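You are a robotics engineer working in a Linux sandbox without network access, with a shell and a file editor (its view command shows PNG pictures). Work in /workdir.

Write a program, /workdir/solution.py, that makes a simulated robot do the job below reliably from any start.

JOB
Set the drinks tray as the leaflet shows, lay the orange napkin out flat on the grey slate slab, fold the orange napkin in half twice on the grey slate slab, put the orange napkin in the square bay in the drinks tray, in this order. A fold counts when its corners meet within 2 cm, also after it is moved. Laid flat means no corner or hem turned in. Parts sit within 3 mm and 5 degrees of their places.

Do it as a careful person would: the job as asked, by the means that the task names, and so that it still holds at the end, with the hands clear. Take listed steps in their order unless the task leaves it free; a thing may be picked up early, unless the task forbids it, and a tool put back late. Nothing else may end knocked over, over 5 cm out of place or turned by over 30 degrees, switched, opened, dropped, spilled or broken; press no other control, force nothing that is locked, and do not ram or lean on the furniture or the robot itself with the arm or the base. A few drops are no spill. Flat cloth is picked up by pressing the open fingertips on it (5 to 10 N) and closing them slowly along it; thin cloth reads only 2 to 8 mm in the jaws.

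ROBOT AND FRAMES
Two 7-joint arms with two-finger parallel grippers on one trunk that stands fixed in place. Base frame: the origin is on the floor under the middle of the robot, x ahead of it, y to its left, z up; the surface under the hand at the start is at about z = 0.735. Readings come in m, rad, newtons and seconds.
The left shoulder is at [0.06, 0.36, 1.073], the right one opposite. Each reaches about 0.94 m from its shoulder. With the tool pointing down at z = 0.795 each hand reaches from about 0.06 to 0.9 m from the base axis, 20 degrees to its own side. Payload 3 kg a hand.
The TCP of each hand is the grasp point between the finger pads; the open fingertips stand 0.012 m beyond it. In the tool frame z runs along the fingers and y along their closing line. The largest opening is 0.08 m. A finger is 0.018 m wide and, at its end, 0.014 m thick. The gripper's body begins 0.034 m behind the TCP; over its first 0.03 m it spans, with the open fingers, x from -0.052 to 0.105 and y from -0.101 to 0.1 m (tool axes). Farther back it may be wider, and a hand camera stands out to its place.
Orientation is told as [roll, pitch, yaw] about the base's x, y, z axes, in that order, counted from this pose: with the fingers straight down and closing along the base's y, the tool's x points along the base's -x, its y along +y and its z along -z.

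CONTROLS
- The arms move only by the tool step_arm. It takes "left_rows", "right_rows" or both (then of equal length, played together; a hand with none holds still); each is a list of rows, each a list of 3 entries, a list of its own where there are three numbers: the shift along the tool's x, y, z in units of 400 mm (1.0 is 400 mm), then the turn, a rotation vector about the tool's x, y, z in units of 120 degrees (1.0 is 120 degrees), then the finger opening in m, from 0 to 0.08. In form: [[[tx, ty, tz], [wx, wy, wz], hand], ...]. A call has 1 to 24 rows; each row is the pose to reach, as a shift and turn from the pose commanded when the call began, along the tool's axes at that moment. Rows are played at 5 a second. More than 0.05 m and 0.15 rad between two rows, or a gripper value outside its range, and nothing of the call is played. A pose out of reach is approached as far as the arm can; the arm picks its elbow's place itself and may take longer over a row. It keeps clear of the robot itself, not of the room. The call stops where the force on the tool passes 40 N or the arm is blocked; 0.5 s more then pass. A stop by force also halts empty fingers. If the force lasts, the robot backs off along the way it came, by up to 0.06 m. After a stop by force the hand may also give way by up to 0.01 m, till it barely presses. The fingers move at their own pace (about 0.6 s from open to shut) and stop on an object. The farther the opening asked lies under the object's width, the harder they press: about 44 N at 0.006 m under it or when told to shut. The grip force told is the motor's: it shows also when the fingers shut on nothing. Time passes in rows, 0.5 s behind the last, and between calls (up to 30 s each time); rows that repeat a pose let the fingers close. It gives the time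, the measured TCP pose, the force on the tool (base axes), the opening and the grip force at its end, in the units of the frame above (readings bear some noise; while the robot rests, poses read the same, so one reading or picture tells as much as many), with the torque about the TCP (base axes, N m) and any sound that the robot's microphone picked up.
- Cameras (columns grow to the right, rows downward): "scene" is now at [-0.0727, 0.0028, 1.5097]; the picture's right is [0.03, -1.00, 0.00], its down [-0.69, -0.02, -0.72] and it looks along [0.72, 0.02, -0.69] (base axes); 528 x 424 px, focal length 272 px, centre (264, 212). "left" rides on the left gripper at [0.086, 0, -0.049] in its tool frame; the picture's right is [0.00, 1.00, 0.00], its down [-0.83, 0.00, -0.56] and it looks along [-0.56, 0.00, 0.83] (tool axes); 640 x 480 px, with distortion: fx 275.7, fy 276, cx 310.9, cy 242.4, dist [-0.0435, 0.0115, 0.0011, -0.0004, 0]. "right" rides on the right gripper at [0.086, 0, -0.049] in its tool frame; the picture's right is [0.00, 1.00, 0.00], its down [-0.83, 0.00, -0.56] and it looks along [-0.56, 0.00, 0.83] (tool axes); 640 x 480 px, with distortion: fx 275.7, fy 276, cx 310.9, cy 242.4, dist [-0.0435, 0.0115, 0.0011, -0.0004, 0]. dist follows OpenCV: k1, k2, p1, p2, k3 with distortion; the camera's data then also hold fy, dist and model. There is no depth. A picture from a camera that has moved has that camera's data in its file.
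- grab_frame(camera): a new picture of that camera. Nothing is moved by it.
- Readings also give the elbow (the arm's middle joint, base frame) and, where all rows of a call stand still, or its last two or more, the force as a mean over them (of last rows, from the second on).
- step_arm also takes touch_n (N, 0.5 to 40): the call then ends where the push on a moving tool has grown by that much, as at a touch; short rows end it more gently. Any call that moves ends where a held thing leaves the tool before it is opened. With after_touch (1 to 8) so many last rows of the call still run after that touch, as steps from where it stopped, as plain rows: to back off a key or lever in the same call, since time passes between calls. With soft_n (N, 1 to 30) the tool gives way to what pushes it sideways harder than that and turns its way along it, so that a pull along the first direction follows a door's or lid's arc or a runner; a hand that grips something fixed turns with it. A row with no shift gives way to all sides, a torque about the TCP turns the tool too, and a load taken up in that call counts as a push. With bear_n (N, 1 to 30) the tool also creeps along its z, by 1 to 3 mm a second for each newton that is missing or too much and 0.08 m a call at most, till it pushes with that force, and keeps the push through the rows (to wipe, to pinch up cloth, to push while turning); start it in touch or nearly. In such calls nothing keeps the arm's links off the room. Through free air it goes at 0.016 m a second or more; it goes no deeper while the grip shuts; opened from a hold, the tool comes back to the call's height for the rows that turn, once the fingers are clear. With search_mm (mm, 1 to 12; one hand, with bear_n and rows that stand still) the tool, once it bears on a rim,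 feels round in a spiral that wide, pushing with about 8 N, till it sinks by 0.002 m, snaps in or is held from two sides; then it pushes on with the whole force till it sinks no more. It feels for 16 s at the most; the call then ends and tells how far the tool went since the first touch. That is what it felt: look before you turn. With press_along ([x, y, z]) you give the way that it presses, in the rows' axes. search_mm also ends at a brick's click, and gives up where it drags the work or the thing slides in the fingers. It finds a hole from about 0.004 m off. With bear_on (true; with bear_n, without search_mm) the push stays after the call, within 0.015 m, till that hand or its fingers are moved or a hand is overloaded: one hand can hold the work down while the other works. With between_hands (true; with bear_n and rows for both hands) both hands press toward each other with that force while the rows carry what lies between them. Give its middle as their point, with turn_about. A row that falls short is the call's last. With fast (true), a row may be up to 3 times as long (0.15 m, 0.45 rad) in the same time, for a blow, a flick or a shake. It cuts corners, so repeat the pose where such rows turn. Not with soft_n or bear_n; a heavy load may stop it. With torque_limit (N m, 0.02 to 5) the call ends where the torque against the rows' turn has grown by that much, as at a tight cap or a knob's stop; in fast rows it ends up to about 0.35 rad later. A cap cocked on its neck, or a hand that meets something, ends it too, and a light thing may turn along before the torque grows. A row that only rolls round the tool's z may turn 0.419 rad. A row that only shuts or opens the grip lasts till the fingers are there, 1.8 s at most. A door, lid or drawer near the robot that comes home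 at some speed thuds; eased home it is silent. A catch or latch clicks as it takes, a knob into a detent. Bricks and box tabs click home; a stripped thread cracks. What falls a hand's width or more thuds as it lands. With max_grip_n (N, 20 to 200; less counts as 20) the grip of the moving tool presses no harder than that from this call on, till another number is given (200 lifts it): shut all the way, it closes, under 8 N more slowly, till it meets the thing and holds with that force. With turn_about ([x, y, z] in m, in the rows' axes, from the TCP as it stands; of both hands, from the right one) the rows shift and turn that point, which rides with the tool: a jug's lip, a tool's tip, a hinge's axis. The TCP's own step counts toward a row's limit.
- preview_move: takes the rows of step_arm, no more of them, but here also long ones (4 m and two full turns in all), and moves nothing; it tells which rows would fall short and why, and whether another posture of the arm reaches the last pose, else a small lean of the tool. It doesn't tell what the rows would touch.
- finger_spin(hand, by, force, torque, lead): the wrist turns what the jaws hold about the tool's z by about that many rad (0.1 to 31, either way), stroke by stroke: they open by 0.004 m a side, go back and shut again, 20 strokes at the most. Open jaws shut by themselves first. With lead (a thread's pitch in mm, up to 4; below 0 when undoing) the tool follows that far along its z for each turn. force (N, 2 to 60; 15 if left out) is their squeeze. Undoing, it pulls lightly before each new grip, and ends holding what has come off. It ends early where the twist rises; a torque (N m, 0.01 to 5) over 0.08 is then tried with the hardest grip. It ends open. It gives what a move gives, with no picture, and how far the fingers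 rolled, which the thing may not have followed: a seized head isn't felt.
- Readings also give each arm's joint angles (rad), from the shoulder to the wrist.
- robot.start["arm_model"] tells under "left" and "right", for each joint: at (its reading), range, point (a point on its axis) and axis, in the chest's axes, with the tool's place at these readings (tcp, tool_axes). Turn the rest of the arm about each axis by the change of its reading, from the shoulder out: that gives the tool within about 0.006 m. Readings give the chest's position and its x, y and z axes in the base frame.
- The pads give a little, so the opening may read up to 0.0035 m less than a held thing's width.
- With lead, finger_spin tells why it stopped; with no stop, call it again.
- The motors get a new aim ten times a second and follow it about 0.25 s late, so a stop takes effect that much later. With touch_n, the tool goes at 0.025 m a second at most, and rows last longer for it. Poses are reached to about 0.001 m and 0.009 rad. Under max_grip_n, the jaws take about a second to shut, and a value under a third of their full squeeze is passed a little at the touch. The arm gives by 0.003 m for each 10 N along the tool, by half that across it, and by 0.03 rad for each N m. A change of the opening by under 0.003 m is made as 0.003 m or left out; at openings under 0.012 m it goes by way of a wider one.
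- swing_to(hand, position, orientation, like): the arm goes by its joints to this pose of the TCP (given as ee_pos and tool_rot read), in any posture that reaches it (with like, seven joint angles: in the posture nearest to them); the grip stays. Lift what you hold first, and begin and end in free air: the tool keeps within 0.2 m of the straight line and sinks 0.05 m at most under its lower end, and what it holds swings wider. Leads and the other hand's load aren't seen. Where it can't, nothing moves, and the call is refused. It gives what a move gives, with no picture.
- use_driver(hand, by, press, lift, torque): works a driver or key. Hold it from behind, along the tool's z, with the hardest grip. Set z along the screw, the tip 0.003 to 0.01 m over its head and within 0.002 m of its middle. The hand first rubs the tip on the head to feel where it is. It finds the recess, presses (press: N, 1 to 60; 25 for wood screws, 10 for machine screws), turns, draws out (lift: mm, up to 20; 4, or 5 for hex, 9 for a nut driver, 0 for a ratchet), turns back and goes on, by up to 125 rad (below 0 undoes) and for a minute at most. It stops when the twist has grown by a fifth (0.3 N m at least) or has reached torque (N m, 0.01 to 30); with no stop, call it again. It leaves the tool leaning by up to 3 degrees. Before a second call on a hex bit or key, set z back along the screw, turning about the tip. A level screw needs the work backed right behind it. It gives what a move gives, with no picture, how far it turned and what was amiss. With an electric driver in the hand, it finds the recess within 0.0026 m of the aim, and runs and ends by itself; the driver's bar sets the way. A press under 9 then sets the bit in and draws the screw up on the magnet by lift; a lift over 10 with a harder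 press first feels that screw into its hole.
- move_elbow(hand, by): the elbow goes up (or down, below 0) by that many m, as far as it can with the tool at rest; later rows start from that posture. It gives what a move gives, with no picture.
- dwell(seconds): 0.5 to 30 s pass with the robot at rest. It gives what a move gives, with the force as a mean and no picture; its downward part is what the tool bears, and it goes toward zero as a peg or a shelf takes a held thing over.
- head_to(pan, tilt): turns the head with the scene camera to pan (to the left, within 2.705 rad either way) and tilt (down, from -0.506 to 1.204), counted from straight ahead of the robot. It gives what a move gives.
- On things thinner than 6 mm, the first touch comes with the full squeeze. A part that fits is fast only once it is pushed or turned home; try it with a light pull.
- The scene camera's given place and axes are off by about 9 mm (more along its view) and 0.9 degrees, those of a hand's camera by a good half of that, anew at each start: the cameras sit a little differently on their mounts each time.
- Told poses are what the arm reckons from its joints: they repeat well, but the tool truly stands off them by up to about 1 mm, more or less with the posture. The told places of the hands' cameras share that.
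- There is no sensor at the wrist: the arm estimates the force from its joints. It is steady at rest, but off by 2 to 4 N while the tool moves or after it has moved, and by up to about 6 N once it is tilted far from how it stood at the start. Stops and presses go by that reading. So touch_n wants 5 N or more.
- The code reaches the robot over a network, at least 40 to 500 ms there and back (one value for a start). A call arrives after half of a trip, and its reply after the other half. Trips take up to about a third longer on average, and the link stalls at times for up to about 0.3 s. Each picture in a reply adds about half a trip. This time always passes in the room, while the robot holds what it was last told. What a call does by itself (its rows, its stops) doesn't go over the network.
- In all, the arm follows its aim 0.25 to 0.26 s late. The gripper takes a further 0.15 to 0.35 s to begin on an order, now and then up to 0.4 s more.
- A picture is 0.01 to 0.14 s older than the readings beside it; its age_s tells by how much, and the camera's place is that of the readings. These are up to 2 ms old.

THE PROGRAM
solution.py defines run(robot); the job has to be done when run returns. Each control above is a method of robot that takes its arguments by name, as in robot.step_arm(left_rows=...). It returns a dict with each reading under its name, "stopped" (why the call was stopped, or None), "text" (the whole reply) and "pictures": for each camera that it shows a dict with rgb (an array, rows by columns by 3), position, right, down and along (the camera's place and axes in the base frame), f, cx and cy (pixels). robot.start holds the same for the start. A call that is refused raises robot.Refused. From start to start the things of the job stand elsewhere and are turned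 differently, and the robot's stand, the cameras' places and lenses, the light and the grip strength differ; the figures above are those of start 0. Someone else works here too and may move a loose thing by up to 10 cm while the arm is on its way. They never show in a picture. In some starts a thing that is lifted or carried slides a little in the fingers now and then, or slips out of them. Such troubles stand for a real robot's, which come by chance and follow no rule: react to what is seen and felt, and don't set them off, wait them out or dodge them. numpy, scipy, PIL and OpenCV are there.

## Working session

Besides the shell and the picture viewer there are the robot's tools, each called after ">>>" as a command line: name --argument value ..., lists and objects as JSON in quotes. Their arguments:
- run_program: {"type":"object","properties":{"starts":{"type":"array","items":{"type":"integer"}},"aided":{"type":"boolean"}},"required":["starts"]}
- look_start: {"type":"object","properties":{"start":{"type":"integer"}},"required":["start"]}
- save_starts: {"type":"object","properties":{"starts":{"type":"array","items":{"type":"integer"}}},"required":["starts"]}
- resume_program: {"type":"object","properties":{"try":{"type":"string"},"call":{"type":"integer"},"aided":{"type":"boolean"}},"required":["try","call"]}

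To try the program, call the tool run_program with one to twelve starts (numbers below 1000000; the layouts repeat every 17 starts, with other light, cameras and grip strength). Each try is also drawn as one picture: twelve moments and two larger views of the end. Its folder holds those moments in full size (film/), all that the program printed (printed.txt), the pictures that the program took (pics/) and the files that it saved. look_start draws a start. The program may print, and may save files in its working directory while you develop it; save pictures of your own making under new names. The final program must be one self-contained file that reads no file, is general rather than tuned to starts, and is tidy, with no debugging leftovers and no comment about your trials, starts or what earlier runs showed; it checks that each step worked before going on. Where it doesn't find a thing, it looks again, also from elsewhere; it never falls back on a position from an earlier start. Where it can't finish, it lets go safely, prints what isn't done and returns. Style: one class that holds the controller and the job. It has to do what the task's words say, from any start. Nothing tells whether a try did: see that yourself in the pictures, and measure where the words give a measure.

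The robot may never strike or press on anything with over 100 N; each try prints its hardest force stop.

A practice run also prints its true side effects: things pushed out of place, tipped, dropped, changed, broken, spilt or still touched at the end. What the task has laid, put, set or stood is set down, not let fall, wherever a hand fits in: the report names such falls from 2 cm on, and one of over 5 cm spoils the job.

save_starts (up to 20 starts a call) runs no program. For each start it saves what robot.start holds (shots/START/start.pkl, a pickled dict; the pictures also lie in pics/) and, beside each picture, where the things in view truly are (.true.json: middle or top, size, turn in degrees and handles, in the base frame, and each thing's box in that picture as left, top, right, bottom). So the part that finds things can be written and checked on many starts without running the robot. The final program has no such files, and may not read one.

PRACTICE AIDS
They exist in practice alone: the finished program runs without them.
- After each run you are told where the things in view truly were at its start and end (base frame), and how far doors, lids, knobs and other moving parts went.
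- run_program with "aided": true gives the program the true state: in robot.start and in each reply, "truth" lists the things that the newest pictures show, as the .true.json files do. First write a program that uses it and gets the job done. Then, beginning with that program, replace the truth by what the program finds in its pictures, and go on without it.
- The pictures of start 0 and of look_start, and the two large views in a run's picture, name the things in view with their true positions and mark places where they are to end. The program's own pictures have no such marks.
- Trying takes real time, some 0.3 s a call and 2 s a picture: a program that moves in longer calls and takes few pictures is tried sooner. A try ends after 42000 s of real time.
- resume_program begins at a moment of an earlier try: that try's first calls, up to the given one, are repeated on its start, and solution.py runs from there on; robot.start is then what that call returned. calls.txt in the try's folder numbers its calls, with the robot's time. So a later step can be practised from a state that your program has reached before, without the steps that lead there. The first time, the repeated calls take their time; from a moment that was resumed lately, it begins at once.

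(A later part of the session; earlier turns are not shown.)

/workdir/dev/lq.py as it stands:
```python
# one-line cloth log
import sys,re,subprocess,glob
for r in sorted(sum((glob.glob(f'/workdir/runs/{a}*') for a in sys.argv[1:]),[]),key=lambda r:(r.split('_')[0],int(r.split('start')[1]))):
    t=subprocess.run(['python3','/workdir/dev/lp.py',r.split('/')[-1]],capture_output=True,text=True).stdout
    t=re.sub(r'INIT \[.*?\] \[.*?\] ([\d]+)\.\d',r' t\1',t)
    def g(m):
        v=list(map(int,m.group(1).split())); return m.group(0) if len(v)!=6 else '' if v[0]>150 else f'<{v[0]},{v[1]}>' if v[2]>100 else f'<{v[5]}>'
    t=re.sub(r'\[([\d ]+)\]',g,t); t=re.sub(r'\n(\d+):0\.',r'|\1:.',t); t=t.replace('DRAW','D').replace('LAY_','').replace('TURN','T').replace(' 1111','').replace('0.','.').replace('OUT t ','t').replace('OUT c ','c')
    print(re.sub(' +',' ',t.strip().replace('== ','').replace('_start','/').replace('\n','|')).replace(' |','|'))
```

>>> run_program --starts '[154,155,156,157,158,159,160,161,162,163,164,165]' --aided true

```text
start 154: the program ran to its end; ended at 1096 s after 510 calls; force stops 0; side effects: none; picture: runs/050_start154/film.png
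truly, at the start (base frame, m): walnut drinks tray middle [0.784, -0.059, 0.746], turned -89.0 degrees; walnut wine decanter middle [0.973, -0.33, 0.799], turned -107.0 degrees; amber glass stopper middle [0.834, -0.371, 0.754], turned -84.0 degrees; green liqueur glass middle [0.594, 0.109, 0.762], turned 97.0 degrees; green liqueur glass middle [0.589, 0.049, 0.762], turned -99.0 degrees; green liqueur glass middle [0.61, -0.146, 0.762], turned -162.0 degrees; green liqueur glass middle [0.573, -0.317, 0.762], turned 8.0 degrees; green liqueur glass middle [0.806, -0.31, 0.762], turned 171.0 degrees; green liqueur glass middle [0.562, -0.227, 0.762], turned -165.0 degrees; yellow olive pot middle [0.56, -0.058, 0.759], turned 144.0 degrees; yellow pot lid middle [0.657, -0.32, 0.75], turned -22.0 degrees; orange napkin middle [0.666, 0.261, 0.752], its own corners [[0.658, 0.32, 0.736], [0.726, 0.219, 0.736], [0.704, 0.271, 0.776], [0.581, 0.305, 0.735]], 28% lying open; grey slate slab top [0.72, 0.313, 0.735], turned 0.0 degrees; square bay in the drinks tray top [0.782, 0.036, 0.743], turned -89.0 degrees; brass acorn cap middle [0.785, 0.515, 0.747], turned -90.0 degrees; green roof middle [0.645, 0.597, 0.759], turned -90.0 degrees
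truly, at the end (base frame, m): walnut drinks tray middle [0.784, -0.059, 0.746], turned -89.0 degrees; walnut wine decanter middle [0.831, -0.094, 0.807], turned -117.0 degrees; amber glass stopper middle [0.831, -0.093, 0.875], turned 179.0 degrees; green liqueur glass middle [0.785, -0.166, 0.77], turned 75.0 degrees; green liqueur glass middle [0.786, -0.221, 0.77], turned -129.0 degrees; green liqueur glass middle [0.85, -0.221, 0.77], turned -169.0 degrees; green liqueur glass middle [0.721, -0.167, 0.77], turned -17.0 degrees; green liqueur glass middle [0.849, -0.164, 0.77], turned 178.0 degrees; green liqueur glass middle [0.722, -0.223, 0.77], turned -173.0 degrees; yellow olive pot middle [0.735, -0.095, 0.767], turned 107.0 degrees; yellow pot lid middle [0.734, -0.095, 0.799], turned 8.0 degrees; orange napkin middle [0.773, 0.03, 0.746], its own corners [[0.703, -0.027, 0.748], [0.706, -0.032, 0.744], [0.708, -0.026, 0.75], [0.708, -0.026, 0.749]], 26% lying open; grey slate slab top [0.72, 0.313, 0.735], turned 0.0 degrees; square bay in the drinks tray top [0.782, 0.036, 0.743], turned -89.0 degrees; small round cheese middle [0.58, 0.742, 0.756], turned 120.0 degrees; green roof middle [0.645, 0.597, 0.759], turned -90.0 degrees

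start 155: the program ran to its end; ended at 1782 s after 677 calls; force stops 0; side effects: none; picture: runs/050_start155/film.png
truly, at the start (base frame, m): walnut drinks tray middle [0.768, -0.121, 0.746], turned 89.0 degrees; walnut wine decanter middle [0.834, -0.383, 0.799], turned -37.0 degrees; amber glass stopper middle [0.655, -0.351, 0.753], turned 99.0 degrees; green liqueur glass middle [0.524, -0.009, 0.762], turned -158.0 degrees; green liqueur glass middle [0.607, -0.051, 0.762], turned -98.0 degrees; green liqueur glass middle [0.612, -0.175, 0.762], turned 101.0 degrees; green liqueur glass middle [0.569, 0.068, 0.762], turned -89.0 degrees; green liqueur glass middle [0.612, -0.257, 0.762], turned -163.0 degrees; green liqueur glass middle [0.525, -0.321, 0.762], turned -138.0 degrees; yellow olive pot middle [0.654, -0.425, 0.759], turned -81.0 degrees; yellow pot lid middle [0.567, -0.409, 0.75], turned -79.0 degrees; orange napkin middle [0.711, 0.222, 0.752], its own corners [[0.747, 0.256, 0.736], [0.753, 0.17, 0.764], [0.749, 0.187, 0.766], [0.68, 0.33, 0.736]], 30% lying open; grey slate slab top [0.72, 0.263, 0.735], turned 0.0 degrees; square bay in the drinks tray top [0.766, -0.216, 0.743], turned 89.0 degrees; wooden stopper ring middle [0.738, -0.392, 0.743], turned -90.0 degrees
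truly, at the end (base frame, m): walnut drinks tray middle [0.768, -0.121, 0.746], turned 89.0 degrees; walnut wine decanter middle [0.723, -0.085, 0.807], turned -13.0 degrees; amber glass stopper middle [0.723, -0.085, 0.875], turned 85.0 degrees; green liqueur glass middle [0.707, -0.014, 0.77], turned -143.0 degrees; green liqueur glass middle [0.835, 0.04, 0.77], turned -165.0 degrees; green liqueur glass middle [0.834, -0.016, 0.77], turned 124.0 degrees; green liqueur glass middle [0.77, 0.041, 0.77], turned -67.0 degrees; green liqueur glass middle [0.771, -0.015, 0.77], turned -141.0 degrees; green liqueur glass middle [0.707, 0.041, 0.77], turned 118.0 degrees; yellow olive pot middle [0.818, -0.086, 0.767], turned -62.0 degrees; yellow pot lid middle [0.819, -0.086, 0.799], turned -57.0 degrees; orange napkin middle [0.759, -0.22, 0.746], its own corners [[0.696, -0.279, 0.756], [0.693, -0.277, 0.749], [0.69, -0.28, 0.749], [0.693, -0.279, 0.744]], 26% lying open; grey slate slab top [0.72, 0.263, 0.735], turned 0.0 degrees; square bay in the drinks tray top [0.765, -0.216, 0.743], turned 89.0 degrees; small round cheese middle [0.58, 0.692, 0.756], turned 120.0 degrees; green roof middle [0.645, 0.547, 0.759], turned -90.0 degrees

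start 156: the program ran to its end; ended at 1042 s after 460 calls; force stops 0; side effects: none; picture: runs/050_start156/film.png
truly, at the start (base frame, m): walnut drinks tray middle [0.796, -0.043, 0.746], turned -87.0 degrees; walnut wine decanter middle [0.932, -0.327, 0.799], turned 167.0 degrees; amber glass stopper middle [0.736, -0.292, 0.754], turned -81.0 degrees; green liqueur glass middle [0.637, 0.107, 0.762], turned -52.0 degrees; green liqueur glass middle [0.574, -0.005, 0.762], turned -92.0 degrees; green liqueur glass middle [0.61, -0.161, 0.762], turned 88.0 degrees; green liqueur glass middle [0.629, -0.069, 0.762], turned -168.0 degrees; green liqueur glass middle [0.54, -0.11, 0.762], turned 18.0 degrees; green liqueur glass middle [0.652, -0.307, 0.762], turned -118.0 degrees; yellow olive pot middle [0.819, -0.303, 0.759], turned 5.0 degrees; yellow pot lid middle [0.563, -0.26, 0.75], turned -92.0 degrees; orange napkin middle [0.712, 0.366, 0.751], its own corners [[0.708, 0.426, 0.736], [0.778, 0.365, 0.736], [0.714, 0.301, 0.736], [0.622, 0.434, 0.736]], 33% lying open; grey slate slab top [0.72, 0.313, 0.735], turned 0.0 degrees; square bay in the drinks tray top [0.791, 0.052, 0.743], turned -87.0 degrees; wooden stopper ring middle [0.736, -0.292, 0.743], turned -81.0 degrees; brass acorn cap middle [0.785, 0.515, 0.747], turned -90.0 degrees
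truly, at the end (base frame, m): walnut drinks tray middle [0.796, -0.043, 0.746], turned -87.0 degrees; walnut wine decanter middle [0.845, -0.076, 0.807], turned 160.0 degrees; amber glass stopper middle [0.846, -0.076, 0.876], turned -51.0 degrees; green liqueur glass middle [0.871, -0.201, 0.77], turned -52.0 degrees; green liqueur glass middle [0.739, -0.153, 0.77], turned -129.0 degrees; green liqueur glass middle [0.806, -0.206, 0.77], turned 43.0 degrees; green liqueur glass middle [0.802, -0.149, 0.77], turned -160.0 degrees; green liqueur glass middle [0.742, -0.208, 0.77], turned -5.0 degrees; green liqueur glass middle [0.867, -0.144, 0.77], turned -110.0 degrees; yellow olive pot middle [0.749, -0.082, 0.767], turned -2.0 degrees; yellow pot lid middle [0.75, -0.082, 0.799], turned -145.0 degrees; orange napkin middle [0.783, 0.046, 0.746], its own corners [[0.717, -0.014, 0.746], [0.722, -0.016, 0.744], [0.726, -0.018, 0.747], [0.719, -0.018, 0.746]], 26% lying open; grey slate slab top [0.72, 0.313, 0.735], turned 0.0 degrees; square bay in the drinks tray top [0.791, 0.052, 0.743], turned -87.0 degrees; small round cheese middle [0.58, 0.742, 0.756], turned 120.0 degrees; green roof middle [0.645, 0.597, 0.759], turned -90.0 degrees

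start 157: the program ran to its end; ended at 1086 s after 481 calls; force stops 0; side effects: none; picture: runs/050_start157/film.png
truly, at the start (base frame, m): walnut drinks tray middle [0.787, -0.091, 0.746], turned -95.0 degrees; walnut wine decanter middle [0.877, -0.354, 0.799], turned -11.0 degrees; amber glass stopper middle [0.614, -0.13, 0.753], turned 113.0 degrees; green liqueur glass middle [0.559, 0.097, 0.762], turned -105.0 degrees; green liqueur glass middle [0.621, 0.028, 0.762], turned 128.0 degrees; green liqueur glass middle [0.628, -0.059, 0.762], turned 58.0 degrees; green liqueur glass middle [0.547, -0.119, 0.762], turned 57.0 degrees; green liqueur glass middle [0.622, -0.281, 0.762], turned 0.0 degrees; green liqueur glass middle [0.628, -0.203, 0.762], turned -123.0 degrees; yellow olive pot middle [0.668, -0.357, 0.759], turned -78.0 degrees; yellow pot lid middle [0.577, -0.367, 0.75], turned 25.0 degrees; orange napkin middle [0.728, 0.286, 0.75], its own corners [[0.766, 0.341, 0.736], [0.786, 0.238, 0.736], [0.677, 0.166, 0.736], [0.679, 0.39, 0.737]], 40% lying open; grey slate slab top [0.72, 0.313, 0.735], turned 0.0 degrees; square bay in the drinks tray top [0.795, 0.003, 0.743], turned -95.0 degrees; wooden stopper ring middle [0.738, -0.342, 0.743], turned -90.0 degrees
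truly, at the end (base frame, m): walnut drinks tray middle [0.786, -0.091, 0.746], turned -95.0 degrees; walnut wine decanter middle [0.829, -0.131, 0.807], turned -23.0 degrees; amber glass stopper middle [0.83, -0.131, 0.876], turned -134.0 degrees; green liqueur glass middle [0.714, -0.191, 0.77], turned -158.0 degrees; green liqueur glass middle [0.773, -0.253, 0.77], turned 82.0 degrees; green liqueur glass middle [0.777, -0.197, 0.77], turned 11.0 degrees; green liqueur glass middle [0.708, -0.246, 0.77], turned 31.0 degrees; green liqueur glass middle [0.836, -0.257, 0.77], turned 8.0 degrees; green liqueur glass middle [0.84, -0.203, 0.77], turned -115.0 degrees; yellow olive pot middle [0.733, -0.124, 0.767], turned -109.0 degrees; yellow pot lid middle [0.733, -0.124, 0.799], turned 47.0 degrees; orange napkin middle [0.789, 0.001, 0.746], its own corners [[0.718, -0.053, 0.748], [0.717, -0.05, 0.748], [0.717, -0.052, 0.752], [0.725, -0.053, 0.751]], 26% lying open; grey slate slab top [0.72, 0.313, 0.735], turned 0.0 degrees; square bay in the drinks tray top [0.794, 0.003, 0.743], turned -95.0 degrees; small round cheese middle [0.58, 0.742, 0.756], turned 120.0 degrees; green roof middle [0.645, 0.597, 0.759], turned -90.0 degrees

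start 158: the program ran to its end; ended at 1094 s after 506 calls; force stops 0; side effects: none; picture: runs/050_start158/film.png
truly, at the start (base frame, m): walnut drinks tray middle [0.797, 0.003, 0.746], turned 90.0 degrees; walnut wine decanter middle [0.843, -0.369, 0.799], turned 52.0 degrees; amber glass stopper middle [0.926, -0.279, 0.753], turned -37.0 degrees; green liqueur glass middle [0.557, 0.003, 0.762], turned -32.0 degrees; green liqueur glass middle [0.633, 0.037, 0.762], turned 76.0 degrees; green liqueur glass middle [0.766, -0.281, 0.762], turned 75.0 degrees; green liqueur glass middle [0.621, -0.059, 0.762], turned 174.0 degrees; green liqueur glass middle [0.601, -0.139, 0.762], turned -96.0 degrees; green liqueur glass middle [0.623, -0.248, 0.762], turned -113.0 degrees; yellow olive pot middle [0.664, -0.352, 0.759], turned -106.0 degrees; yellow pot lid middle [0.571, -0.369, 0.75], turned -63.0 degrees; orange napkin middle [0.715, 0.344, 0.754], its own corners [[0.753, 0.38, 0.736], [0.753, 0.28, 0.75], [0.736, 0.302, 0.783], [0.684, 0.44, 0.738]], 25% lying open; grey slate slab top [0.72, 0.313, 0.735], turned 0.0 degrees; square bay in the drinks tray top [0.798, -0.092, 0.743], turned 90.0 degrees; wooden stopper ring middle [0.738, -0.342, 0.743], turned -90.0 degrees; green roof middle [0.645, 0.597, 0.759], turned -90.0 degrees
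truly, at the end (base frame, m): walnut drinks tray middle [0.797, 0.003, 0.746], turned 90.0 degrees; walnut wine decanter middle [0.751, 0.038, 0.807], turned 77.0 degrees; amber glass stopper middle [0.751, 0.039, 0.876], turned -37.0 degrees; green liqueur glass middle [0.796, 0.166, 0.77], turned -1.0 degrees; green liqueur glass middle [0.859, 0.166, 0.77], turned 46.0 degrees; green liqueur glass middle [0.733, 0.108, 0.77], turned 91.0 degrees; green liqueur glass middle [0.797, 0.11, 0.77], turned 136.0 degrees; green liqueur glass middle [0.86, 0.11, 0.77], turned -119.0 degrees; green liqueur glass middle [0.731, 0.164, 0.77], turned -113.0 degrees; yellow olive pot middle [0.847, 0.04, 0.767], turned -77.0 degrees; yellow pot lid middle [0.848, 0.039, 0.799], turned -41.0 degrees; orange napkin middle [0.791, -0.093, 0.747], its own corners [[0.728, -0.158, 0.744], [0.728, -0.152, 0.75], [0.726, -0.156, 0.751], [0.733, -0.149, 0.75]], 26% lying open; grey slate slab top [0.72, 0.313, 0.735], turned 0.0 degrees; square bay in the drinks tray top [0.798, -0.092, 0.743], turned 90.0 degrees; small round cheese middle [0.58, 0.742, 0.756], turned 120.0 degrees; green roof middle [0.645, 0.597, 0.759], turned -90.0 degrees

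start 159: the program ran to its end; ended at 2304 s after 881 calls; force stops 0; side effects: none; picture: runs/050_start159/film.png
truly, at the start (base frame, m): walnut drinks tray middle [0.784, 0.026, 0.746], turned 84.0 degrees; walnut wine decanter middle [0.866, -0.254, 0.799], turned -49.0 degrees; amber glass stopper middle [0.676, -0.226, 0.754], turned -113.0 degrees; green liqueur glass middle [0.597, 0.161, 0.762], turned -55.0 degrees; green liqueur glass middle [0.536, 0.058, 0.762], turned -69.0 degrees; green liqueur glass middle [0.607, 0.055, 0.762], turned 174.0 degrees; green liqueur glass middle [0.568, -0.043, 0.762], turned 148.0 degrees; green liqueur glass middle [0.613, -0.131, 0.762], turned -89.0 degrees; green liqueur glass middle [0.587, -0.191, 0.762], turned -71.0 degrees; yellow olive pot middle [0.658, -0.309, 0.759], turned -86.0 degrees; yellow pot lid middle [0.573, -0.287, 0.75], turned -155.0 degrees; orange napkin middle [0.657, 0.37, 0.75], its own corners [[0.692, 0.431, 0.736], [0.697, 0.324, 0.75], [0.679, 0.343, 0.788], [0.585, 0.461, 0.736]], 33% lying open; grey slate slab top [0.72, 0.363, 0.735], turned 0.0 degrees; square bay in the drinks tray top [0.774, -0.069, 0.743], turned 84.0 degrees; wooden stopper ring middle [0.676, -0.226, 0.743], turned -113.0 degrees; green roof middle [0.645, 0.647, 0.759], turned -90.0 degrees
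truly, at the end (base frame, m): walnut drinks tray middle [0.784, 0.026, 0.746], turned 84.0 degrees; walnut wine decanter middle [0.742, 0.067, 0.807], turned -42.0 degrees; amber glass stopper middle [0.742, 0.067, 0.875], turned -76.0 degrees; green liqueur glass middle [0.866, 0.18, 0.77], turned -68.0 degrees; green liqueur glass middle [0.739, 0.195, 0.77], turned -54.0 degrees; green liqueur glass middle [0.797, 0.132, 0.77], turned -180.0 degrees; green liqueur glass middle [0.732, 0.138, 0.77], turned -165.0 degrees; green liqueur glass middle [0.861, 0.125, 0.77], turned -81.0 degrees; green liqueur glass middle [0.802, 0.188, 0.77], turned -37.0 degrees; yellow olive pot middle [0.837, 0.056, 0.767], turned -94.0 degrees; yellow pot lid middle [0.837, 0.056, 0.799], turned -170.0 degrees; orange napkin middle [0.622, 0.313, 0.739], its own corners [[0.692, 0.369, 0.745], [0.69, 0.368, 0.743], [0.69, 0.371, 0.736], [0.684, 0.368, 0.744]], 26% lying open; grey slate slab top [0.72, 0.363, 0.735], turned 0.0 degrees; square bay in the drinks tray top [0.774, -0.069, 0.743], turned 84.0 degrees; green roof middle [0.645, 0.647, 0.759], turned -90.0 degrees; small round cheese middle [0.58, 0.792, 0.756], turned 120.0 degrees

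start 160: the program ran to its end; ended at 1073 s after 481 calls; force stops 0; side effects: none; picture: runs/050_start160/film.png
truly, at the start (base frame, m): walnut drinks tray middle [0.796, -0.062, 0.746], turned -95.0 degrees; walnut wine decanter middle [0.809, -0.423, 0.799], turned 0.0 degrees; amber glass stopper middle [0.839, -0.353, 0.753], turned 96.0 degrees; green liqueur glass middle [0.626, -0.166, 0.762], turned 102.0 degrees; green liqueur glass middle [0.645, -0.313, 0.762], turned 56.0 degrees; green liqueur glass middle [0.619, 0.042, 0.762], turned -50.0 degrees; green liqueur glass middle [0.562, -0.064, 0.762], turned 146.0 degrees; green liqueur glass middle [0.558, -0.181, 0.762], turned -93.0 degrees; green liqueur glass middle [0.556, -0.262, 0.762], turned 139.0 degrees; yellow olive pot middle [0.721, -0.313, 0.759], turned -95.0 degrees; yellow pot lid middle [0.602, -0.403, 0.75], turned 170.0 degrees; orange napkin middle [0.685, 0.235, 0.756], its own corners [[0.687, 0.289, 0.736], [0.732, 0.204, 0.742], [0.737, 0.234, 0.766], [0.595, 0.302, 0.736]], 26% lying open; square bay in the drinks tray top [0.805, 0.033, 0.743], turned -95.0 degrees; brass acorn cap middle [0.785, 0.465, 0.747], turned -90.0 degrees; green roof middle [0.645, 0.547, 0.759], turned -90.0 degrees; wooden stopper ring middle [0.738, -0.392, 0.743], turned -90.0 degrees
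truly, at the end (base frame, m): walnut drinks tray middle [0.796, -0.062, 0.746], turned -95.0 degrees; walnut wine decanter middle [0.839, -0.101, 0.807], turned 16.0 degrees; amber glass stopper middle [0.84, -0.101, 0.874], turned 110.0 degrees; green liqueur glass middle [0.845, -0.23, 0.77], turned 102.0 degrees; green liqueur glass middle [0.85, -0.174, 0.77], turned 35.0 degrees; green liqueur glass middle [0.786, -0.167, 0.77], turned -97.0 degrees; green liqueur glass middle [0.781, -0.224, 0.77], turned 115.0 degrees; green liqueur glass middle [0.722, -0.162, 0.77], turned -119.0 degrees; green liqueur glass middle [0.717, -0.218, 0.77], turned 135.0 degrees; yellow olive pot middle [0.743, -0.094, 0.767], turned -95.0 degrees; yellow pot lid middle [0.742, -0.094, 0.799], turned 163.0 degrees; orange napkin middle [0.795, 0.029, 0.746], its own corners [[0.727, -0.024, 0.749], [0.721, -0.026, 0.744], [0.718, -0.018, 0.744], [0.722, -0.019, 0.745]], 26% lying open; grey slate slab top [0.72, 0.263, 0.735], turned 0.0 degrees; square bay in the drinks tray top [0.805, 0.033, 0.743], turned -95.0 degrees; small round cheese middle [0.58, 0.692, 0.756], turned 120.0 degrees; green roof middle [0.645, 0.547, 0.759], turned -90.0 degrees

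start 161: the program ran to its end; ended at 1873 s after 770 calls; force stops 2, the hardest at 54 N; side effects: none; picture: runs/050_start161/film.png
truly, at the start (base frame, m): walnut drinks tray middle [0.793, 0.004, 0.746], turned -88.0 degrees; walnut wine decanter middle [0.907, -0.344, 0.799], turned 169.0 degrees; amber glass stopper middle [0.617, -0.217, 0.753], turned -92.0 degrees; green liqueur glass middle [0.596, 0.097, 0.762], turned -56.0 degrees; green liqueur glass middle [0.628, -0.077, 0.762], turned 160.0 degrees; green liqueur glass middle [0.526, 0.054, 0.762], turned 71.0 degrees; green liqueur glass middle [0.555, -0.261, 0.762], turned -85.0 degrees; green liqueur glass middle [0.55, -0.09, 0.762], turned 7.0 degrees; green liqueur glass middle [0.602, 0.004, 0.762], turned -50.0 degrees; yellow olive pot middle [0.771, -0.268, 0.759], turned -87.0 degrees; yellow pot lid middle [0.692, -0.273, 0.75], turned 161.0 degrees; orange napkin middle [0.647, 0.312, 0.752], its own corners [[0.67, 0.363, 0.736], [0.694, 0.277, 0.736], [0.654, 0.297, 0.772], [0.587, 0.408, 0.736]], 33% lying open; grey slate slab top [0.72, 0.313, 0.735], turned 0.0 degrees; square bay in the drinks tray top [0.789, 0.099, 0.743], turned -88.0 degrees; wooden stopper ring middle [0.738, -0.342, 0.743], turned -90.0 degrees; brass acorn cap middle [0.785, 0.515, 0.747], turned -90.0 degrees
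truly, at the end (base frame, m): walnut drinks tray middle [0.793, 0.004, 0.746], turned -88.0 degrees; walnut wine decanter middle [0.841, -0.029, 0.807], turned -174.0 degrees; amber glass stopper middle [0.841, -0.029, 0.875], turned -2.0 degrees; green liqueur glass middle [0.864, -0.155, 0.77], turned -26.0 degrees; green liqueur glass middle [0.86, -0.1, 0.77], turned 167.0 degrees; green liqueur glass middle [0.735, -0.161, 0.77], turned 33.0 degrees; green liqueur glass middle [0.799, -0.158, 0.77], turned -86.0 degrees; green liqueur glass middle [0.733, -0.104, 0.77], turned -22.0 degrees; green liqueur glass middle [0.797, -0.102, 0.77], turned -96.0 degrees; yellow olive pot middle [0.745, -0.033, 0.767], turned -95.0 degrees; yellow pot lid middle [0.745, -0.034, 0.799], turned 159.0 degrees; orange napkin middle [0.782, 0.093, 0.746], its own corners [[0.72, 0.035, 0.759], [0.718, 0.038, 0.749], [0.719, 0.027, 0.75], [0.718, 0.028, 0.749]], 26% lying open; grey slate slab top [0.72, 0.313, 0.735], turned 0.0 degrees; square bay in the drinks tray top [0.789, 0.099, 0.743], turned -88.0 degrees; small round cheese middle [0.58, 0.742, 0.756], turned 120.0 degrees; green roof middle [0.645, 0.597, 0.759], turned -90.0 degrees

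start 162: the program ran to its end; ended at 2438 s after 994 calls; force stops 0; side effects: none; picture: runs/050_start162/film.png
truly, at the start (base frame, m): walnut drinks tray middle [0.803, -0.017, 0.746], turned 87.0 degrees; walnut wine decanter middle [0.884, -0.361, 0.799], turned -11.0 degrees; amber glass stopper middle [0.697, -0.4, 0.753], turned -45.0 degrees; green liqueur glass middle [0.561, 0.101, 0.762], turned -4.0 degrees; green liqueur glass middle [0.64, 0.024, 0.762], turned -141.0 degrees; green liqueur glass middle [0.56, -0.046, 0.762], turned -86.0 degrees; green liqueur glass middle [0.599, -0.128, 0.762], turned 152.0 degrees; green liqueur glass middle [0.615, -0.254, 0.762], turned 70.0 degrees; green liqueur glass middle [0.554, -0.198, 0.762], turned -175.0 degrees; yellow olive pot middle [0.65, -0.333, 0.759], turned -87.0 degrees; yellow pot lid middle [0.566, -0.366, 0.75], turned 29.0 degrees; orange napkin middle [0.692, 0.366, 0.75], its own corners [[0.723, 0.416, 0.736], [0.732, 0.325, 0.748], [0.63, 0.233, 0.736], [0.643, 0.466, 0.736]], 40% lying open; grey slate slab top [0.72, 0.313, 0.735], turned 0.0 degrees; square bay in the drinks tray top [0.798, -0.112, 0.743], turned 87.0 degrees; wooden stopper ring middle [0.738, -0.342, 0.743], turned -90.0 degrees
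truly, at the end (base frame, m): walnut drinks tray middle [0.803, -0.017, 0.746], turned 87.0 degrees; walnut wine decanter middle [0.76, 0.022, 0.807], turned -25.0 degrees; amber glass stopper middle [0.759, 0.022, 0.874], turned -113.0 degrees; green liqueur glass middle [0.809, 0.089, 0.77], turned -26.0 degrees; green liqueur glass middle [0.874, 0.085, 0.77], turned 150.0 degrees; green liqueur glass middle [0.812, 0.146, 0.77], turned -56.0 degrees; green liqueur glass middle [0.875, 0.142, 0.77], turned -156.0 degrees; green liqueur glass middle [0.747, 0.148, 0.77], turned 73.0 degrees; green liqueur glass middle [0.744, 0.093, 0.77], turned -159.0 degrees; yellow olive pot middle [0.855, 0.017, 0.767], turned -94.0 degrees; yellow pot lid middle [0.854, 0.016, 0.799], turned -31.0 degrees; orange napkin middle [0.63, 0.334, 0.74], its own corners [[0.56, 0.278, 0.741], [0.565, 0.277, 0.741], [0.561, 0.276, 0.745], [0.573, 0.269, 0.736]], 27% lying open; grey slate slab top [0.72, 0.313, 0.735], turned 0.0 degrees; square bay in the drinks tray top [0.797, -0.112, 0.743], turned 87.0 degrees; small round cheese middle [0.58, 0.742, 0.756], turned 120.0 degrees; green roof middle [0.645, 0.597, 0.759], turned -90.0 degrees

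start 163: the program ran to its end; ended at 1076 s after 490 calls; force stops 0; side effects: none; picture: runs/050_start163/film.png
truly, at the start (base frame, m): walnut drinks tray middle [0.801, -0.05, 0.746], turned -91.0 degrees; walnut wine decanter middle [0.888, -0.373, 0.799], turned 174.0 degrees; amber glass stopper middle [0.852, -0.294, 0.753], turned -105.0 degrees; green liqueur glass middle [0.636, 0.05, 0.762], turned -133.0 degrees; green liqueur glass middle [0.622, -0.015, 0.762], turned -96.0 degrees; green liqueur glass middle [0.533, 0.066, 0.762], turned 41.0 degrees; green liqueur glass middle [0.622, -0.116, 0.762], turned 70.0 degrees; green liqueur glass middle [0.553, -0.155, 0.762], turned 115.0 degrees; green liqueur glass middle [0.907, -0.304, 0.762], turned 174.0 degrees; yellow olive pot middle [0.635, -0.347, 0.759], turned 26.0 degrees; yellow pot lid middle [0.587, -0.241, 0.75], turned 91.0 degrees; orange napkin middle [0.643, 0.247, 0.751], its own corners [[0.661, 0.297, 0.736], [0.706, 0.228, 0.751], [0.694, 0.243, 0.757], [0.561, 0.328, 0.736]], 31% lying open; grey slate slab top [0.72, 0.313, 0.735], turned 0.0 degrees; square bay in the drinks tray top [0.803, 0.045, 0.743], turned -91.0 degrees; wooden stopper ring middle [0.738, -0.342, 0.743], turned -90.0 degrees; brass acorn cap middle [0.785, 0.515, 0.747], turned -90.0 degrees
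truly, at the end (base frame, m): walnut drinks tray middle [0.803, -0.052, 0.746], turned -92.0 degrees; walnut wine decanter middle [0.848, -0.09, 0.807], turned -179.0 degrees; amber glass stopper middle [0.849, -0.09, 0.875], turned -61.0 degrees; green liqueur glass middle [0.861, -0.216, 0.77], turned -122.0 degrees; green liqueur glass middle [0.797, -0.214, 0.77], turned -68.0 degrees; green liqueur glass middle [0.734, -0.211, 0.77], turned 77.0 degrees; green liqueur glass middle [0.798, -0.159, 0.77], turned 140.0 degrees; green liqueur glass middle [0.734, -0.156, 0.77], turned 85.0 degrees; green liqueur glass middle [0.863, -0.161, 0.77], turned -143.0 degrees; yellow olive pot middle [0.752, -0.086, 0.767], turned 19.0 degrees; yellow pot lid middle [0.752, -0.086, 0.799], turned 71.0 degrees; orange napkin middle [0.802, 0.038, 0.746], its own corners [[0.73, -0.015, 0.749], [0.733, -0.021, 0.744], [0.739, -0.021, 0.75], [0.732, -0.017, 0.75]], 26% lying open; grey slate slab top [0.72, 0.313, 0.735], turned 0.0 degrees; square bay in the drinks tray top [0.806, 0.043, 0.743], turned -92.0 degrees; small round cheese middle [0.58, 0.742, 0.756], turned 120.0 degrees; green roof middle [0.645, 0.597, 0.759], turned -90.0 degrees

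start 164: the program ran to its end; ended at 2136 s after 863 calls; force stops 0; side effects: none; picture: runs/050_start164/film.png
truly, at the start (base frame, m): walnut drinks tray middle [0.787, -0.067, 0.746], turned -94.0 degrees; walnut wine decanter middle [0.807, -0.332, 0.799], turned -94.0 degrees; amber glass stopper middle [0.735, -0.323, 0.754], turned -86.0 degrees; green liqueur glass middle [0.598, 0.119, 0.762], turned -100.0 degrees; green liqueur glass middle [0.607, 0.017, 0.762], turned 115.0 degrees; green liqueur glass middle [0.534, 0.018, 0.762], turned 168.0 degrees; green liqueur glass middle [0.569, -0.131, 0.762], turned 104.0 degrees; green liqueur glass middle [0.534, -0.219, 0.762], turned -2.0 degrees; green liqueur glass middle [0.604, -0.21, 0.762], turned -153.0 degrees; yellow olive pot middle [0.67, -0.368, 0.759], turned -89.0 degrees; yellow pot lid middle [0.58, -0.338, 0.75], turned -36.0 degrees; orange napkin middle [0.685, 0.237, 0.75], its own corners [[0.693, 0.295, 0.736], [0.732, 0.222, 0.738], [0.739, 0.235, 0.761], [0.588, 0.304, 0.736]], 30% lying open; grey slate slab top [0.72, 0.313, 0.735], turned 0.0 degrees; square bay in the drinks tray top [0.793, 0.028, 0.743], turned -94.0 degrees; wooden stopper ring middle [0.735, -0.323, 0.743], turned -86.0 degrees
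truly, at the end (base frame, m): walnut drinks tray middle [0.787, -0.067, 0.746], turned -94.0 degrees; walnut wine decanter middle [0.831, -0.107, 0.807], turned -72.0 degrees; amber glass stopper middle [0.831, -0.107, 0.875], turned -3.0 degrees; green liqueur glass middle [0.779, -0.174, 0.77], turned -131.0 degrees; green liqueur glass middle [0.843, -0.178, 0.77], turned 137.0 degrees; green liqueur glass middle [0.716, -0.17, 0.77], turned 124.0 degrees; green liqueur glass middle [0.775, -0.229, 0.77], turned 82.0 degrees; green liqueur glass middle [0.711, -0.225, 0.77], turned -18.0 degrees; green liqueur glass middle [0.84, -0.234, 0.77], turned -152.0 degrees; yellow olive pot middle [0.734, -0.1, 0.767], turned -98.0 degrees; yellow pot lid middle [0.735, -0.101, 0.799], turned -43.0 degrees; orange napkin middle [0.787, 0.022, 0.747], its own corners [[0.714, -0.032, 0.75], [0.72, -0.034, 0.748], [0.719, -0.03, 0.744], [0.721, -0.031, 0.755]], 26% lying open; grey slate slab top [0.72, 0.313, 0.735], turned 0.0 degrees; square bay in the drinks tray top [0.793, 0.028, 0.743], turned -94.0 degrees; small round cheese middle [0.58, 0.742, 0.756], turned 120.0 degrees; green roof middle [0.645, 0.597, 0.759], turned -90.0 degrees

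start 165: the program ran to its end; ended at 1039 s after 445 calls; force stops 0; side effects: none; picture: runs/050_start165/film.png
truly, at the start (base frame, m): walnut drinks tray middle [0.757, -0.132, 0.746], turned -91.0 degrees; walnut wine decanter middle [0.906, -0.432, 0.799], turned -146.0 degrees; amber glass stopper middle [0.808, -0.366, 0.754], turned -91.0 degrees; green liqueur glass middle [0.605, -0.034, 0.762], turned -47.0 degrees; green liqueur glass middle [0.536, -0.023, 0.762], turned 109.0 degrees; green liqueur glass middle [0.569, -0.122, 0.762], turned -4.0 degrees; green liqueur glass middle [0.565, -0.214, 0.762], turned 117.0 degrees; green liqueur glass middle [0.606, -0.292, 0.762], turned -87.0 degrees; green liqueur glass middle [0.655, -0.38, 0.762], turned -109.0 degrees; yellow olive pot middle [0.652, -0.459, 0.759], turned -99.0 degrees; yellow pot lid middle [0.569, -0.412, 0.75], turned -89.0 degrees; orange napkin middle [0.728, 0.174, 0.75], its own corners [[0.736, 0.236, 0.736], [0.811, 0.16, 0.736], [0.711, 0.05, 0.759], [0.628, 0.253, 0.736]], 42% lying open; grey slate slab top [0.72, 0.213, 0.735], turned 0.0 degrees; square bay in the drinks tray top [0.759, -0.037, 0.743], turned -91.0 degrees
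truly, at the end (base frame, m): walnut drinks tray middle [0.757, -0.132, 0.746], turned -91.0 degrees; walnut wine decanter middle [0.803, -0.169, 0.807], turned -154.0 degrees; amber glass stopper middle [0.803, -0.169, 0.875], turned -86.0 degrees; green liqueur glass middle [0.754, -0.239, 0.77], turned -8.0 degrees; green liqueur glass middle [0.69, -0.293, 0.77], turned 151.0 degrees; green liqueur glass middle [0.754, -0.295, 0.77], turned 13.0 degrees; green liqueur glass middle [0.69, -0.237, 0.77], turned 95.0 degrees; green liqueur glass middle [0.817, -0.296, 0.77], turned 8.0 degrees; green liqueur glass middle [0.818, -0.24, 0.77], turned -116.0 degrees; yellow olive pot middle [0.707, -0.167, 0.767], turned -114.0 degrees; yellow pot lid middle [0.706, -0.167, 0.799], turned -97.0 degrees; orange napkin middle [0.751, -0.043, 0.746], its own corners [[0.681, -0.099, 0.75], [0.683, -0.104, 0.744], [0.692, -0.101, 0.754], [0.682, -0.096, 0.75]], 26% lying open; grey slate slab top [0.72, 0.213, 0.735], turned 0.0 degrees; square bay in the drinks tray top [0.759, -0.037, 0.743], turned -91.0 degrees; small round cheese middle [0.58, 0.642, 0.756], turned 120.0 degrees; small round cheese middle [0.58, 0.712, 0.756], turned 50.0 degrees
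```

```bash
cd /workdir; python3 dev/lq.py 050 2>&1 | cut -c1-1500 | head -60
```

```text
050/154 t492|93:.28 0001 OPEN p2.2 t287~1 p1.8 S316 L.89 c219~1 p1.8 S229 H.79 L.77|100:.78 1101 D|101:.96 0111 WIPE|102:.96 T|103:.8 0111 D|104:.92 D|105:.98 1011 WIPE|106:.98 FOLD D|107:.95|112:.5 1011 <3,10> T|113:.5 1101 <3,9>|114:.49 1101 <3,9> FOLD D|115:.5 <3,9>|120:.27 <11> STOW tray 121 [ 1. -.3 4.3] [.88] T|122:.27 <10> D|123:.26 <13> tray 131 [ .3 -.3 -1.6] [.9] 1110 <9> END
050/155 t563|80:.3 0010 OPEN p2.3 t275~0 p.0 p2.0 S310 L.56 c202~0 p2.0 S208 H.62 L.53|88:.6 0011 D|89:.7 0011 OPEN p2.0 t258~1 p.0 p2.0 S316 L.64 c230~2 p2.0 S235 H.80 L.71|97:.73 1011 D|98:.94 1011 WIPE|99:.95 1011 T|100:.77 D|101:.98 T|102:.81 1011 D|103:.98 1011 WIPE|104:.98 FOLD D|105:.96 MIS fold|107:.96 D|108:.97 T|109:.81 D|110:.99 FOLD D|111:.97 MIS fold|113:.98 D|114:1.0 T|115:.83 D|116:.99 FOLD D|117:.98|122:.52 <8,13> T|123:.51 <8,12> FOLD D|124:.51 <8,15>|129:.26 <11> STOW tray 130 [ .3 .5 -1.5] [.98] T|131:.27 <11> D|132:.27 <16> tray 140 [ .2 -.4 .8] [.96] <12> END
050/156 t435|79:.33 0001 OPEN p2.6 t268~0 p1.9 S291 L.83 c227~2 p1.9 S235 H.84 L.70|86:.74 D|87:.97 0111 WIPE|88:.97 T|89:.84 D|90:.96 FOLD D|91:.97|96:.5 <8,8> T|97:.5 <6,8>|98:.49 <6,8> FOLD D|99:.5 <6,6>|104:.26 <10> STOW tray 105 [.9 .4 .8] [.93] T|106:.26 <11> D|107:.26 <13> tray 115 [.4 .3 1.3] [.91] <10> END
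050/157 t444|81:.4 1010 OPEN p2.0 t249~20 t299~1 t297~2 p2.0 S324 L.44 c208~1 p2.0 S217 H.66 L.65|90:.7 1011 D|91:.94 1011 WIPE|92:.94 T|93:.81 0111 D|94:.97 FOLD D|95:.95|100:.51 <6,9> T|101:.49 <7,9>|102:.49 <6,9> FOLD D|103:.5 <8,8>|108:.26 <10> STOW tray 109 [1.3 .6 2.3] [.86] T|110:.26 <9> D|111:.26 <10> tray 119 [-.8 .2 -1.1] [.85] <9> END
050/158 t530|87:.25 0001 OPEN p1.7 t279~1 p2.2 S312 L.75 c224~1 p2.0 S224 H.76 L.72|94:.75 D|95:.96 T|96:.84 D|97:.97 FOLD D|98:.97|103:.49 <8,11> T|104:.48 <8,13>|105:.48 <8,12> FOLD D|106:.49 <8,13>|111:.26 1011 <14> STOW tray 112 [ .2 -.2 -.6] [.92] T|113:.26 <14>|114:.27 <14> D|115:.27 <16> tray 123 [.1 .1 .9] [.93] <12> END
050/159 t562|87:.33 0101 OPEN p2.2 t241~2 t242~2 p.0 p1.6 S281 L.80 c216~0 p2.2 S214 H.52 H.52 H.53 H.52 L.86 !r(arm) !r(arm)|99:.78 1101 TAKE p2.0 p2.2 S224 H.76 L.53|104:.6 0110 D|105:.83 0111 WIPE|106:.85 0111 T|107:.8 D|108:.96 T|109:.81 D|110:.97 FOLD D|111:.97|116:.51 1011 <13,32> MIS fold>folded|117:.51 1011 OPEN p2.0 t290~2 p1.8 S312 L.50 c208~1 p2.0 S214 H.64 L.42 !r(arm) MIS right lay_out>carry>arrival|124:.4 1000 D|125:.48 1000 OPEN p2.2 t250~35 t274~11 p2.2 S303 L.63 c222~2 p1.8 S224 H.67 L.44|133:.48 0010 D|134:.68 1011 OPEN p2.0 t299~3 p2.0 S322 L.58 c183~15 p2.2 S209 H.66 L.62|141:.64 D|142:.95 0101 WIPE|143:.94 0111 T|144:.8 D|145:.96 0101 WIPE|146:.96 T|147:.81 1011 D|148:.96 FOLD D|149:.98 0111 !l(lost) MIS fold|151:.9 D|152:.96 T|153:.8 0111 D|154:.95 0101 WIPE|155:.94 D|156:.93 D|157:.97 1011 T|158:.8 1110 D|159:.97 FOLD D|160:.97|165:.51 1011 <4,20> T|166:.5 1101 <4,19>|167:.5 1101 <5,20> FOLD D|168:.51 <4,19> Not done: fold the napkin twice, put the napkin in the bay (time) END
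050/160 t487|91:.26 0001 OPEN p9.7 t302~2 p.4 S338 L.68 c239~1 p1.7 S235 H.77 L.73|98:.77 D|99:.98 T|100:.81 1110 D|101:.99 FOLD D|102:.97|107:.5 <6,12> T|108:.5 1101 <7,12>|109:.49 <7,12> FOLD D|110:.5 <9,12>|115:.26 1101 <13> STOW tray 116 [ 1. -.2 .8] [.97] T|117:.26 0111 <12> D|118:.26 <13> tray 126 [-. -.2 .1] [.98] <12> END
050/161 t525|93:.33 0101 OPEN p2.2 t247~18 t249~15 p3.2 S256 L.54 c172~0 p2.0 t222~1 p2.0 S226 L.68 c189~22 p2.0 S185 H.59 L.52 !r(arm) !r(arm)|105:.56 0011 D|106:.73 1011 TAKE p2.7 p2.0 S214 H.62 L.51 !r(force) MIS right lay_out>carry>arrival !r(force)|111:.54 0111 D|112:.73 0111 OPEN p2.0 t271~7 p2.0 S318 L.57 c212~3 p1.8 S224 H.83 L.73|119:.76 D|120:.94 1011 WIPE|121:.94 1011 T|122:.75 D|123:.92 1011 WIPE|124:.92 1011 T|125:.77 1110 D|126:.96 T|127:.82 D|128:.97 1011 WIPE|129:.97 1011 TAKE p2.0 p2.2 S234 H.82 L.69|134:.72 D|135:.97 1011 WIPE|136:.97 1011 T|137:.72 1100 D|138:.87 D|139:.93 D|140:.95 T|141:.81 D|142:.96 1011 WIPE|143:.96 1011 T|144:.74 1110 D|145:.88 D|146:.92 D|147:.96 FOLD D|148:.96 !r(lost)|153:.49 <8,19> T|154:.49 <10,18>|155:.51 <8,19> FOLD D|156:.51 <9,22>|161:.27 1011 <16> STOW tray 162 [-.3 -.9 -4.6] [.89] T|163:.27 0111 <16> D|164:.26 <16> tray 172 [.5 .3 .1] [.9] 1110 <12> END
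050/162 t699|111:.4 1010 OPEN p2.5 t265~1 p1.8 S291 L.84 c227~1 p1.6 S235 H.80 L.72|118:.73 D|119:.95 T|120:.82 1110 D|121:.96 1011 WIPE|122:.96 1011 T|123:.75 1110 D|124:.9 D|125:.97 FOLD D|126:.97 MIS fold|128:.97 D|129:.97 T|130:.74 0111 D|131:.83 1110 OPEN p2.1 t302~3 p.5 S336 L.54 c230~1 p2.1 S235 H.78 L.66|138:.69 1011 D|139:.92 1001 WIPE|140:.92 1011 T|141:.78 D|142:.94 D|143:.94 0111 WIPE|144:.95 T|145:.8 0111 D|146:.95 FOLD D|147:.96 MIS fold|149:.88 0111 D|150:.96 T|151:.8 D|152:.97 FOLD D|153:.97 MIS slide_out|154:.97 D|155:.98 D|156:.95|161:.5 1101 <17,24> MIS fold>folded|162:.5 1101 OPEN p1.8 t284~3 p1.8 S307 L.58 c201~1 p2.1 S223 H.72 L.57|169:.62 1011 D|170:.85 1011 WIPE|171:.85 1011 TAKE p1.8 p2.1 S221 H.71 L.71|176:.72 1011 D|177:.93 1011 WIPE|178:.93 1011 T|179:.68 D|180:.85 0111 WIPE|181:.94 0111 T|182:.77 D|183:.96 T|184:.77 D|185:.96 1011 WIPE|186:.96 D|187:.98 FOLD D|188:.93 !r(lost)|193:.52 <10,18> T|194:.51 <10,18>|195:.5 <10,17> FOLD D|196:.51 1110 <11,17>|201:.26 <17> STOW tray 202 [-.3 .1 .7] [.91] T Not done: put the napkin in the bay (time) END
050/163 t503|92:.31 0001 OPEN p2.4 t272~2 p1.8 S296 L.83 c220~0 p1.8 S227 H.80 L.69|99:.71 D|100:.96 T|101:.81 1011 D|102:.96 1011 WIPE|103:.97 1011 FOLD D|104:.95 1011|109:.5 <8,10> T|110:.5 <8,10>|111:.5 <8,9> FOLD D|112:.5 <7,9>|117:.26 <12> STOW tray 118 [ 2.6 -3.4 -13. ] [.96] T|119:.26 0111 <13> D|120:.26 <15> tray 128 [ .4 -.1 .6] [.96] <11> END
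050/164 t436|79:.3 0101 OPEN p2.5 t286~1 p1.8 S325 L.64 c235~1 p2.1 S236 H.82 L.70|86:.74 D|87:.96 T|88:.79 0111 D|89:.92 D|90:.96 FOLD D|91:.95|96:.52 1101 <9,15> T|97:.5 1110 <8,15>|98:.5 1110 <9,16> FOLD D|99:.5 <9,15>|104:.27 1101 <25> MIS fold>folded|105:.27 OPEN p2.0 t275~1 p2.0 S301 L.49 c204~14 p2.1 S202 H.66 L.52|112:.59 0110 D|113:.69 D|114:.71 OPEN p2.2 t276~1 p1.9 S306 L.49 c143~1 p1.8 t315~5 p2.1 S336 L.39 c192~3 p4.4 S231 H.53 H.54 H.53 H.52 L.82|128:.74 0011 OPEN p1.2 t267~7 p1.8 S304 L.78 c213~4 p4.0 S224 H.80 L.70 !r(arm)|135:.73 D|136:.96 D|137:.97 D|138:.96 D|139:.97 D|140:.96 T|141:.77 0111 D|142:.96 FOLD D|143:.94 MIS fold|145:.91 D|146:.97 T|147:.83 0111 D|148:.98 FOLD D|149:.95|154:.5 <11,18> T|155:.5 <10,19>|156:.5 <11,19> FOLD D|157:.52 <13,19>|162:.25 <11> STOW tray 163 [ 1.1 -.3 1.3] [.9] T|164:.26 <11> D|165:.27 <15> tray 173 [-.4 -.4 .1] [.9] <11> END
050/165 t452|79:.42 0001 OPEN p2.3 t255~1 p2.0 S291 L.76 c232~1 p2.2 S235 H.83 L.72|86:.74 D|87:.96 T|88:.8 D|89:.96 FOLD D|90:.96|95:.48 <4,12> T|96:.49 <5,10> FOLD D|97:.5 <11,12>|102:.25 <16> STOW tray 103 [.4 1.2 2.9] [.97] T|104:.26 <15> D|105:.25 <24> tray 113 [-. .1 .1] [.94] <14> END
```

```bash
cd /workdir; python3 dev/t_w.py 050 | cut -c1-110; rm -rf runs/050_*/pics
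```

```text
left 1.7 1.7 [15, 0, 22] [495, -12] [3, 7, 2] 8 050_158
left 1.7 1.7 [14, 0, 20] [498, -13] [-2, -2, 5] 6 050_160
left 1.7 1.7 [18, 0, 9] [502, -1] [-10, 11, 2] 15 050_164
left 1.8 1.8 [14, 0, 17] [496, 16] [1, -3, 0] 3 050_154
left 1.8 1.8 [18, 0, 19] [494, -8] [4, 8, 0] 9 050_157
left 1.8 1.8 [7, 1, 13] [495, -6] [2, -12, 3] 13 050_159
left 1.8 1.8 [15, 1, 24] [495, -16] [4, 1, 1] 4 050_159
left 1.8 1.8 [12, 0, 14] [499, -4] [-5, -6, 17] 19 050_161
left 1.8 1.8 [9, 0, 15] [498, 11] [-2, -10, 1] 10 050_162
left 1.8 1.8 [15, 0, 18] [493, -9] [-4, 7, 0] 8 050_163
left 1.8 1.8 [20, -1, 21] [496, -12] [1, 10, 4] 11 050_164
left 1.8 1.8 [16, 0, 20] [494, -8] [1, 3, 3] 4 050_165
left 1.9 1.9 [17, 0, 18] [493, 10] [0, 8, 1] 8 050_156
left 2.0 2.0 [15, -1, 21] [495, -10] [-5, -3, 12] 13 050_155
left 2.5 2.1 [21, -1, -1] [498, -22] [-13, 7, 19] 24 050_162
right 1.6 1.6 [26, -5, 9] [492, -3] [-20, -24, 5] 32 050_159
right 1.7 1.7 [9, -1, 17] [503, -3] [-8, 1, 8] 11 050_158
right 1.7 1.7 [13, 0, 21] [489, -3] [-11, -4, 0] 12 050_160
right 1.8 1.8 [14, 0, 20] [491, -5] [-7, -5, 5] 10 050_154
right 1.8 1.8 [7, 1, 23] [493, -5] [-1, 3, 5] 6 050_157
right 1.8 1.8 [14, 0, 22] [497, -8] [-8, 1, 18] 20 050_159
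right 1.8 1.8 [7, 0, 27] [496, -16] [0, 2, 8] 8 050_161
right 1.8 1.8 [-3, 0, 23] [493, -10] [-9, 10, 11] 17 050_162
right 1.8 1.8 [13, 0, 27] [496, -17] [-2, -14, 11] 18 050_162
right 1.8 1.8 [14, 0, 18] [494, -6] [-6, -4, 7] 10 050_163
right 1.8 1.8 [6, 0, 25] [491, -2] [-4, 6, 5] 9 050_164
right 1.8 1.8 [9, 0, 27] [490, -1] [1, 7, 17] 18 050_164
right 1.8 1.8 [13, 0, 23] [492, -4] [-4, -1, 11] 12 050_165
right 1.9 1.9 [8, 0, 23] [490, -2] [-3, -1, 7] 8 050_156
right 2.0 2.0 [12, 0, 21] [494, -6] [1, -2, 8] 8 050_155
```

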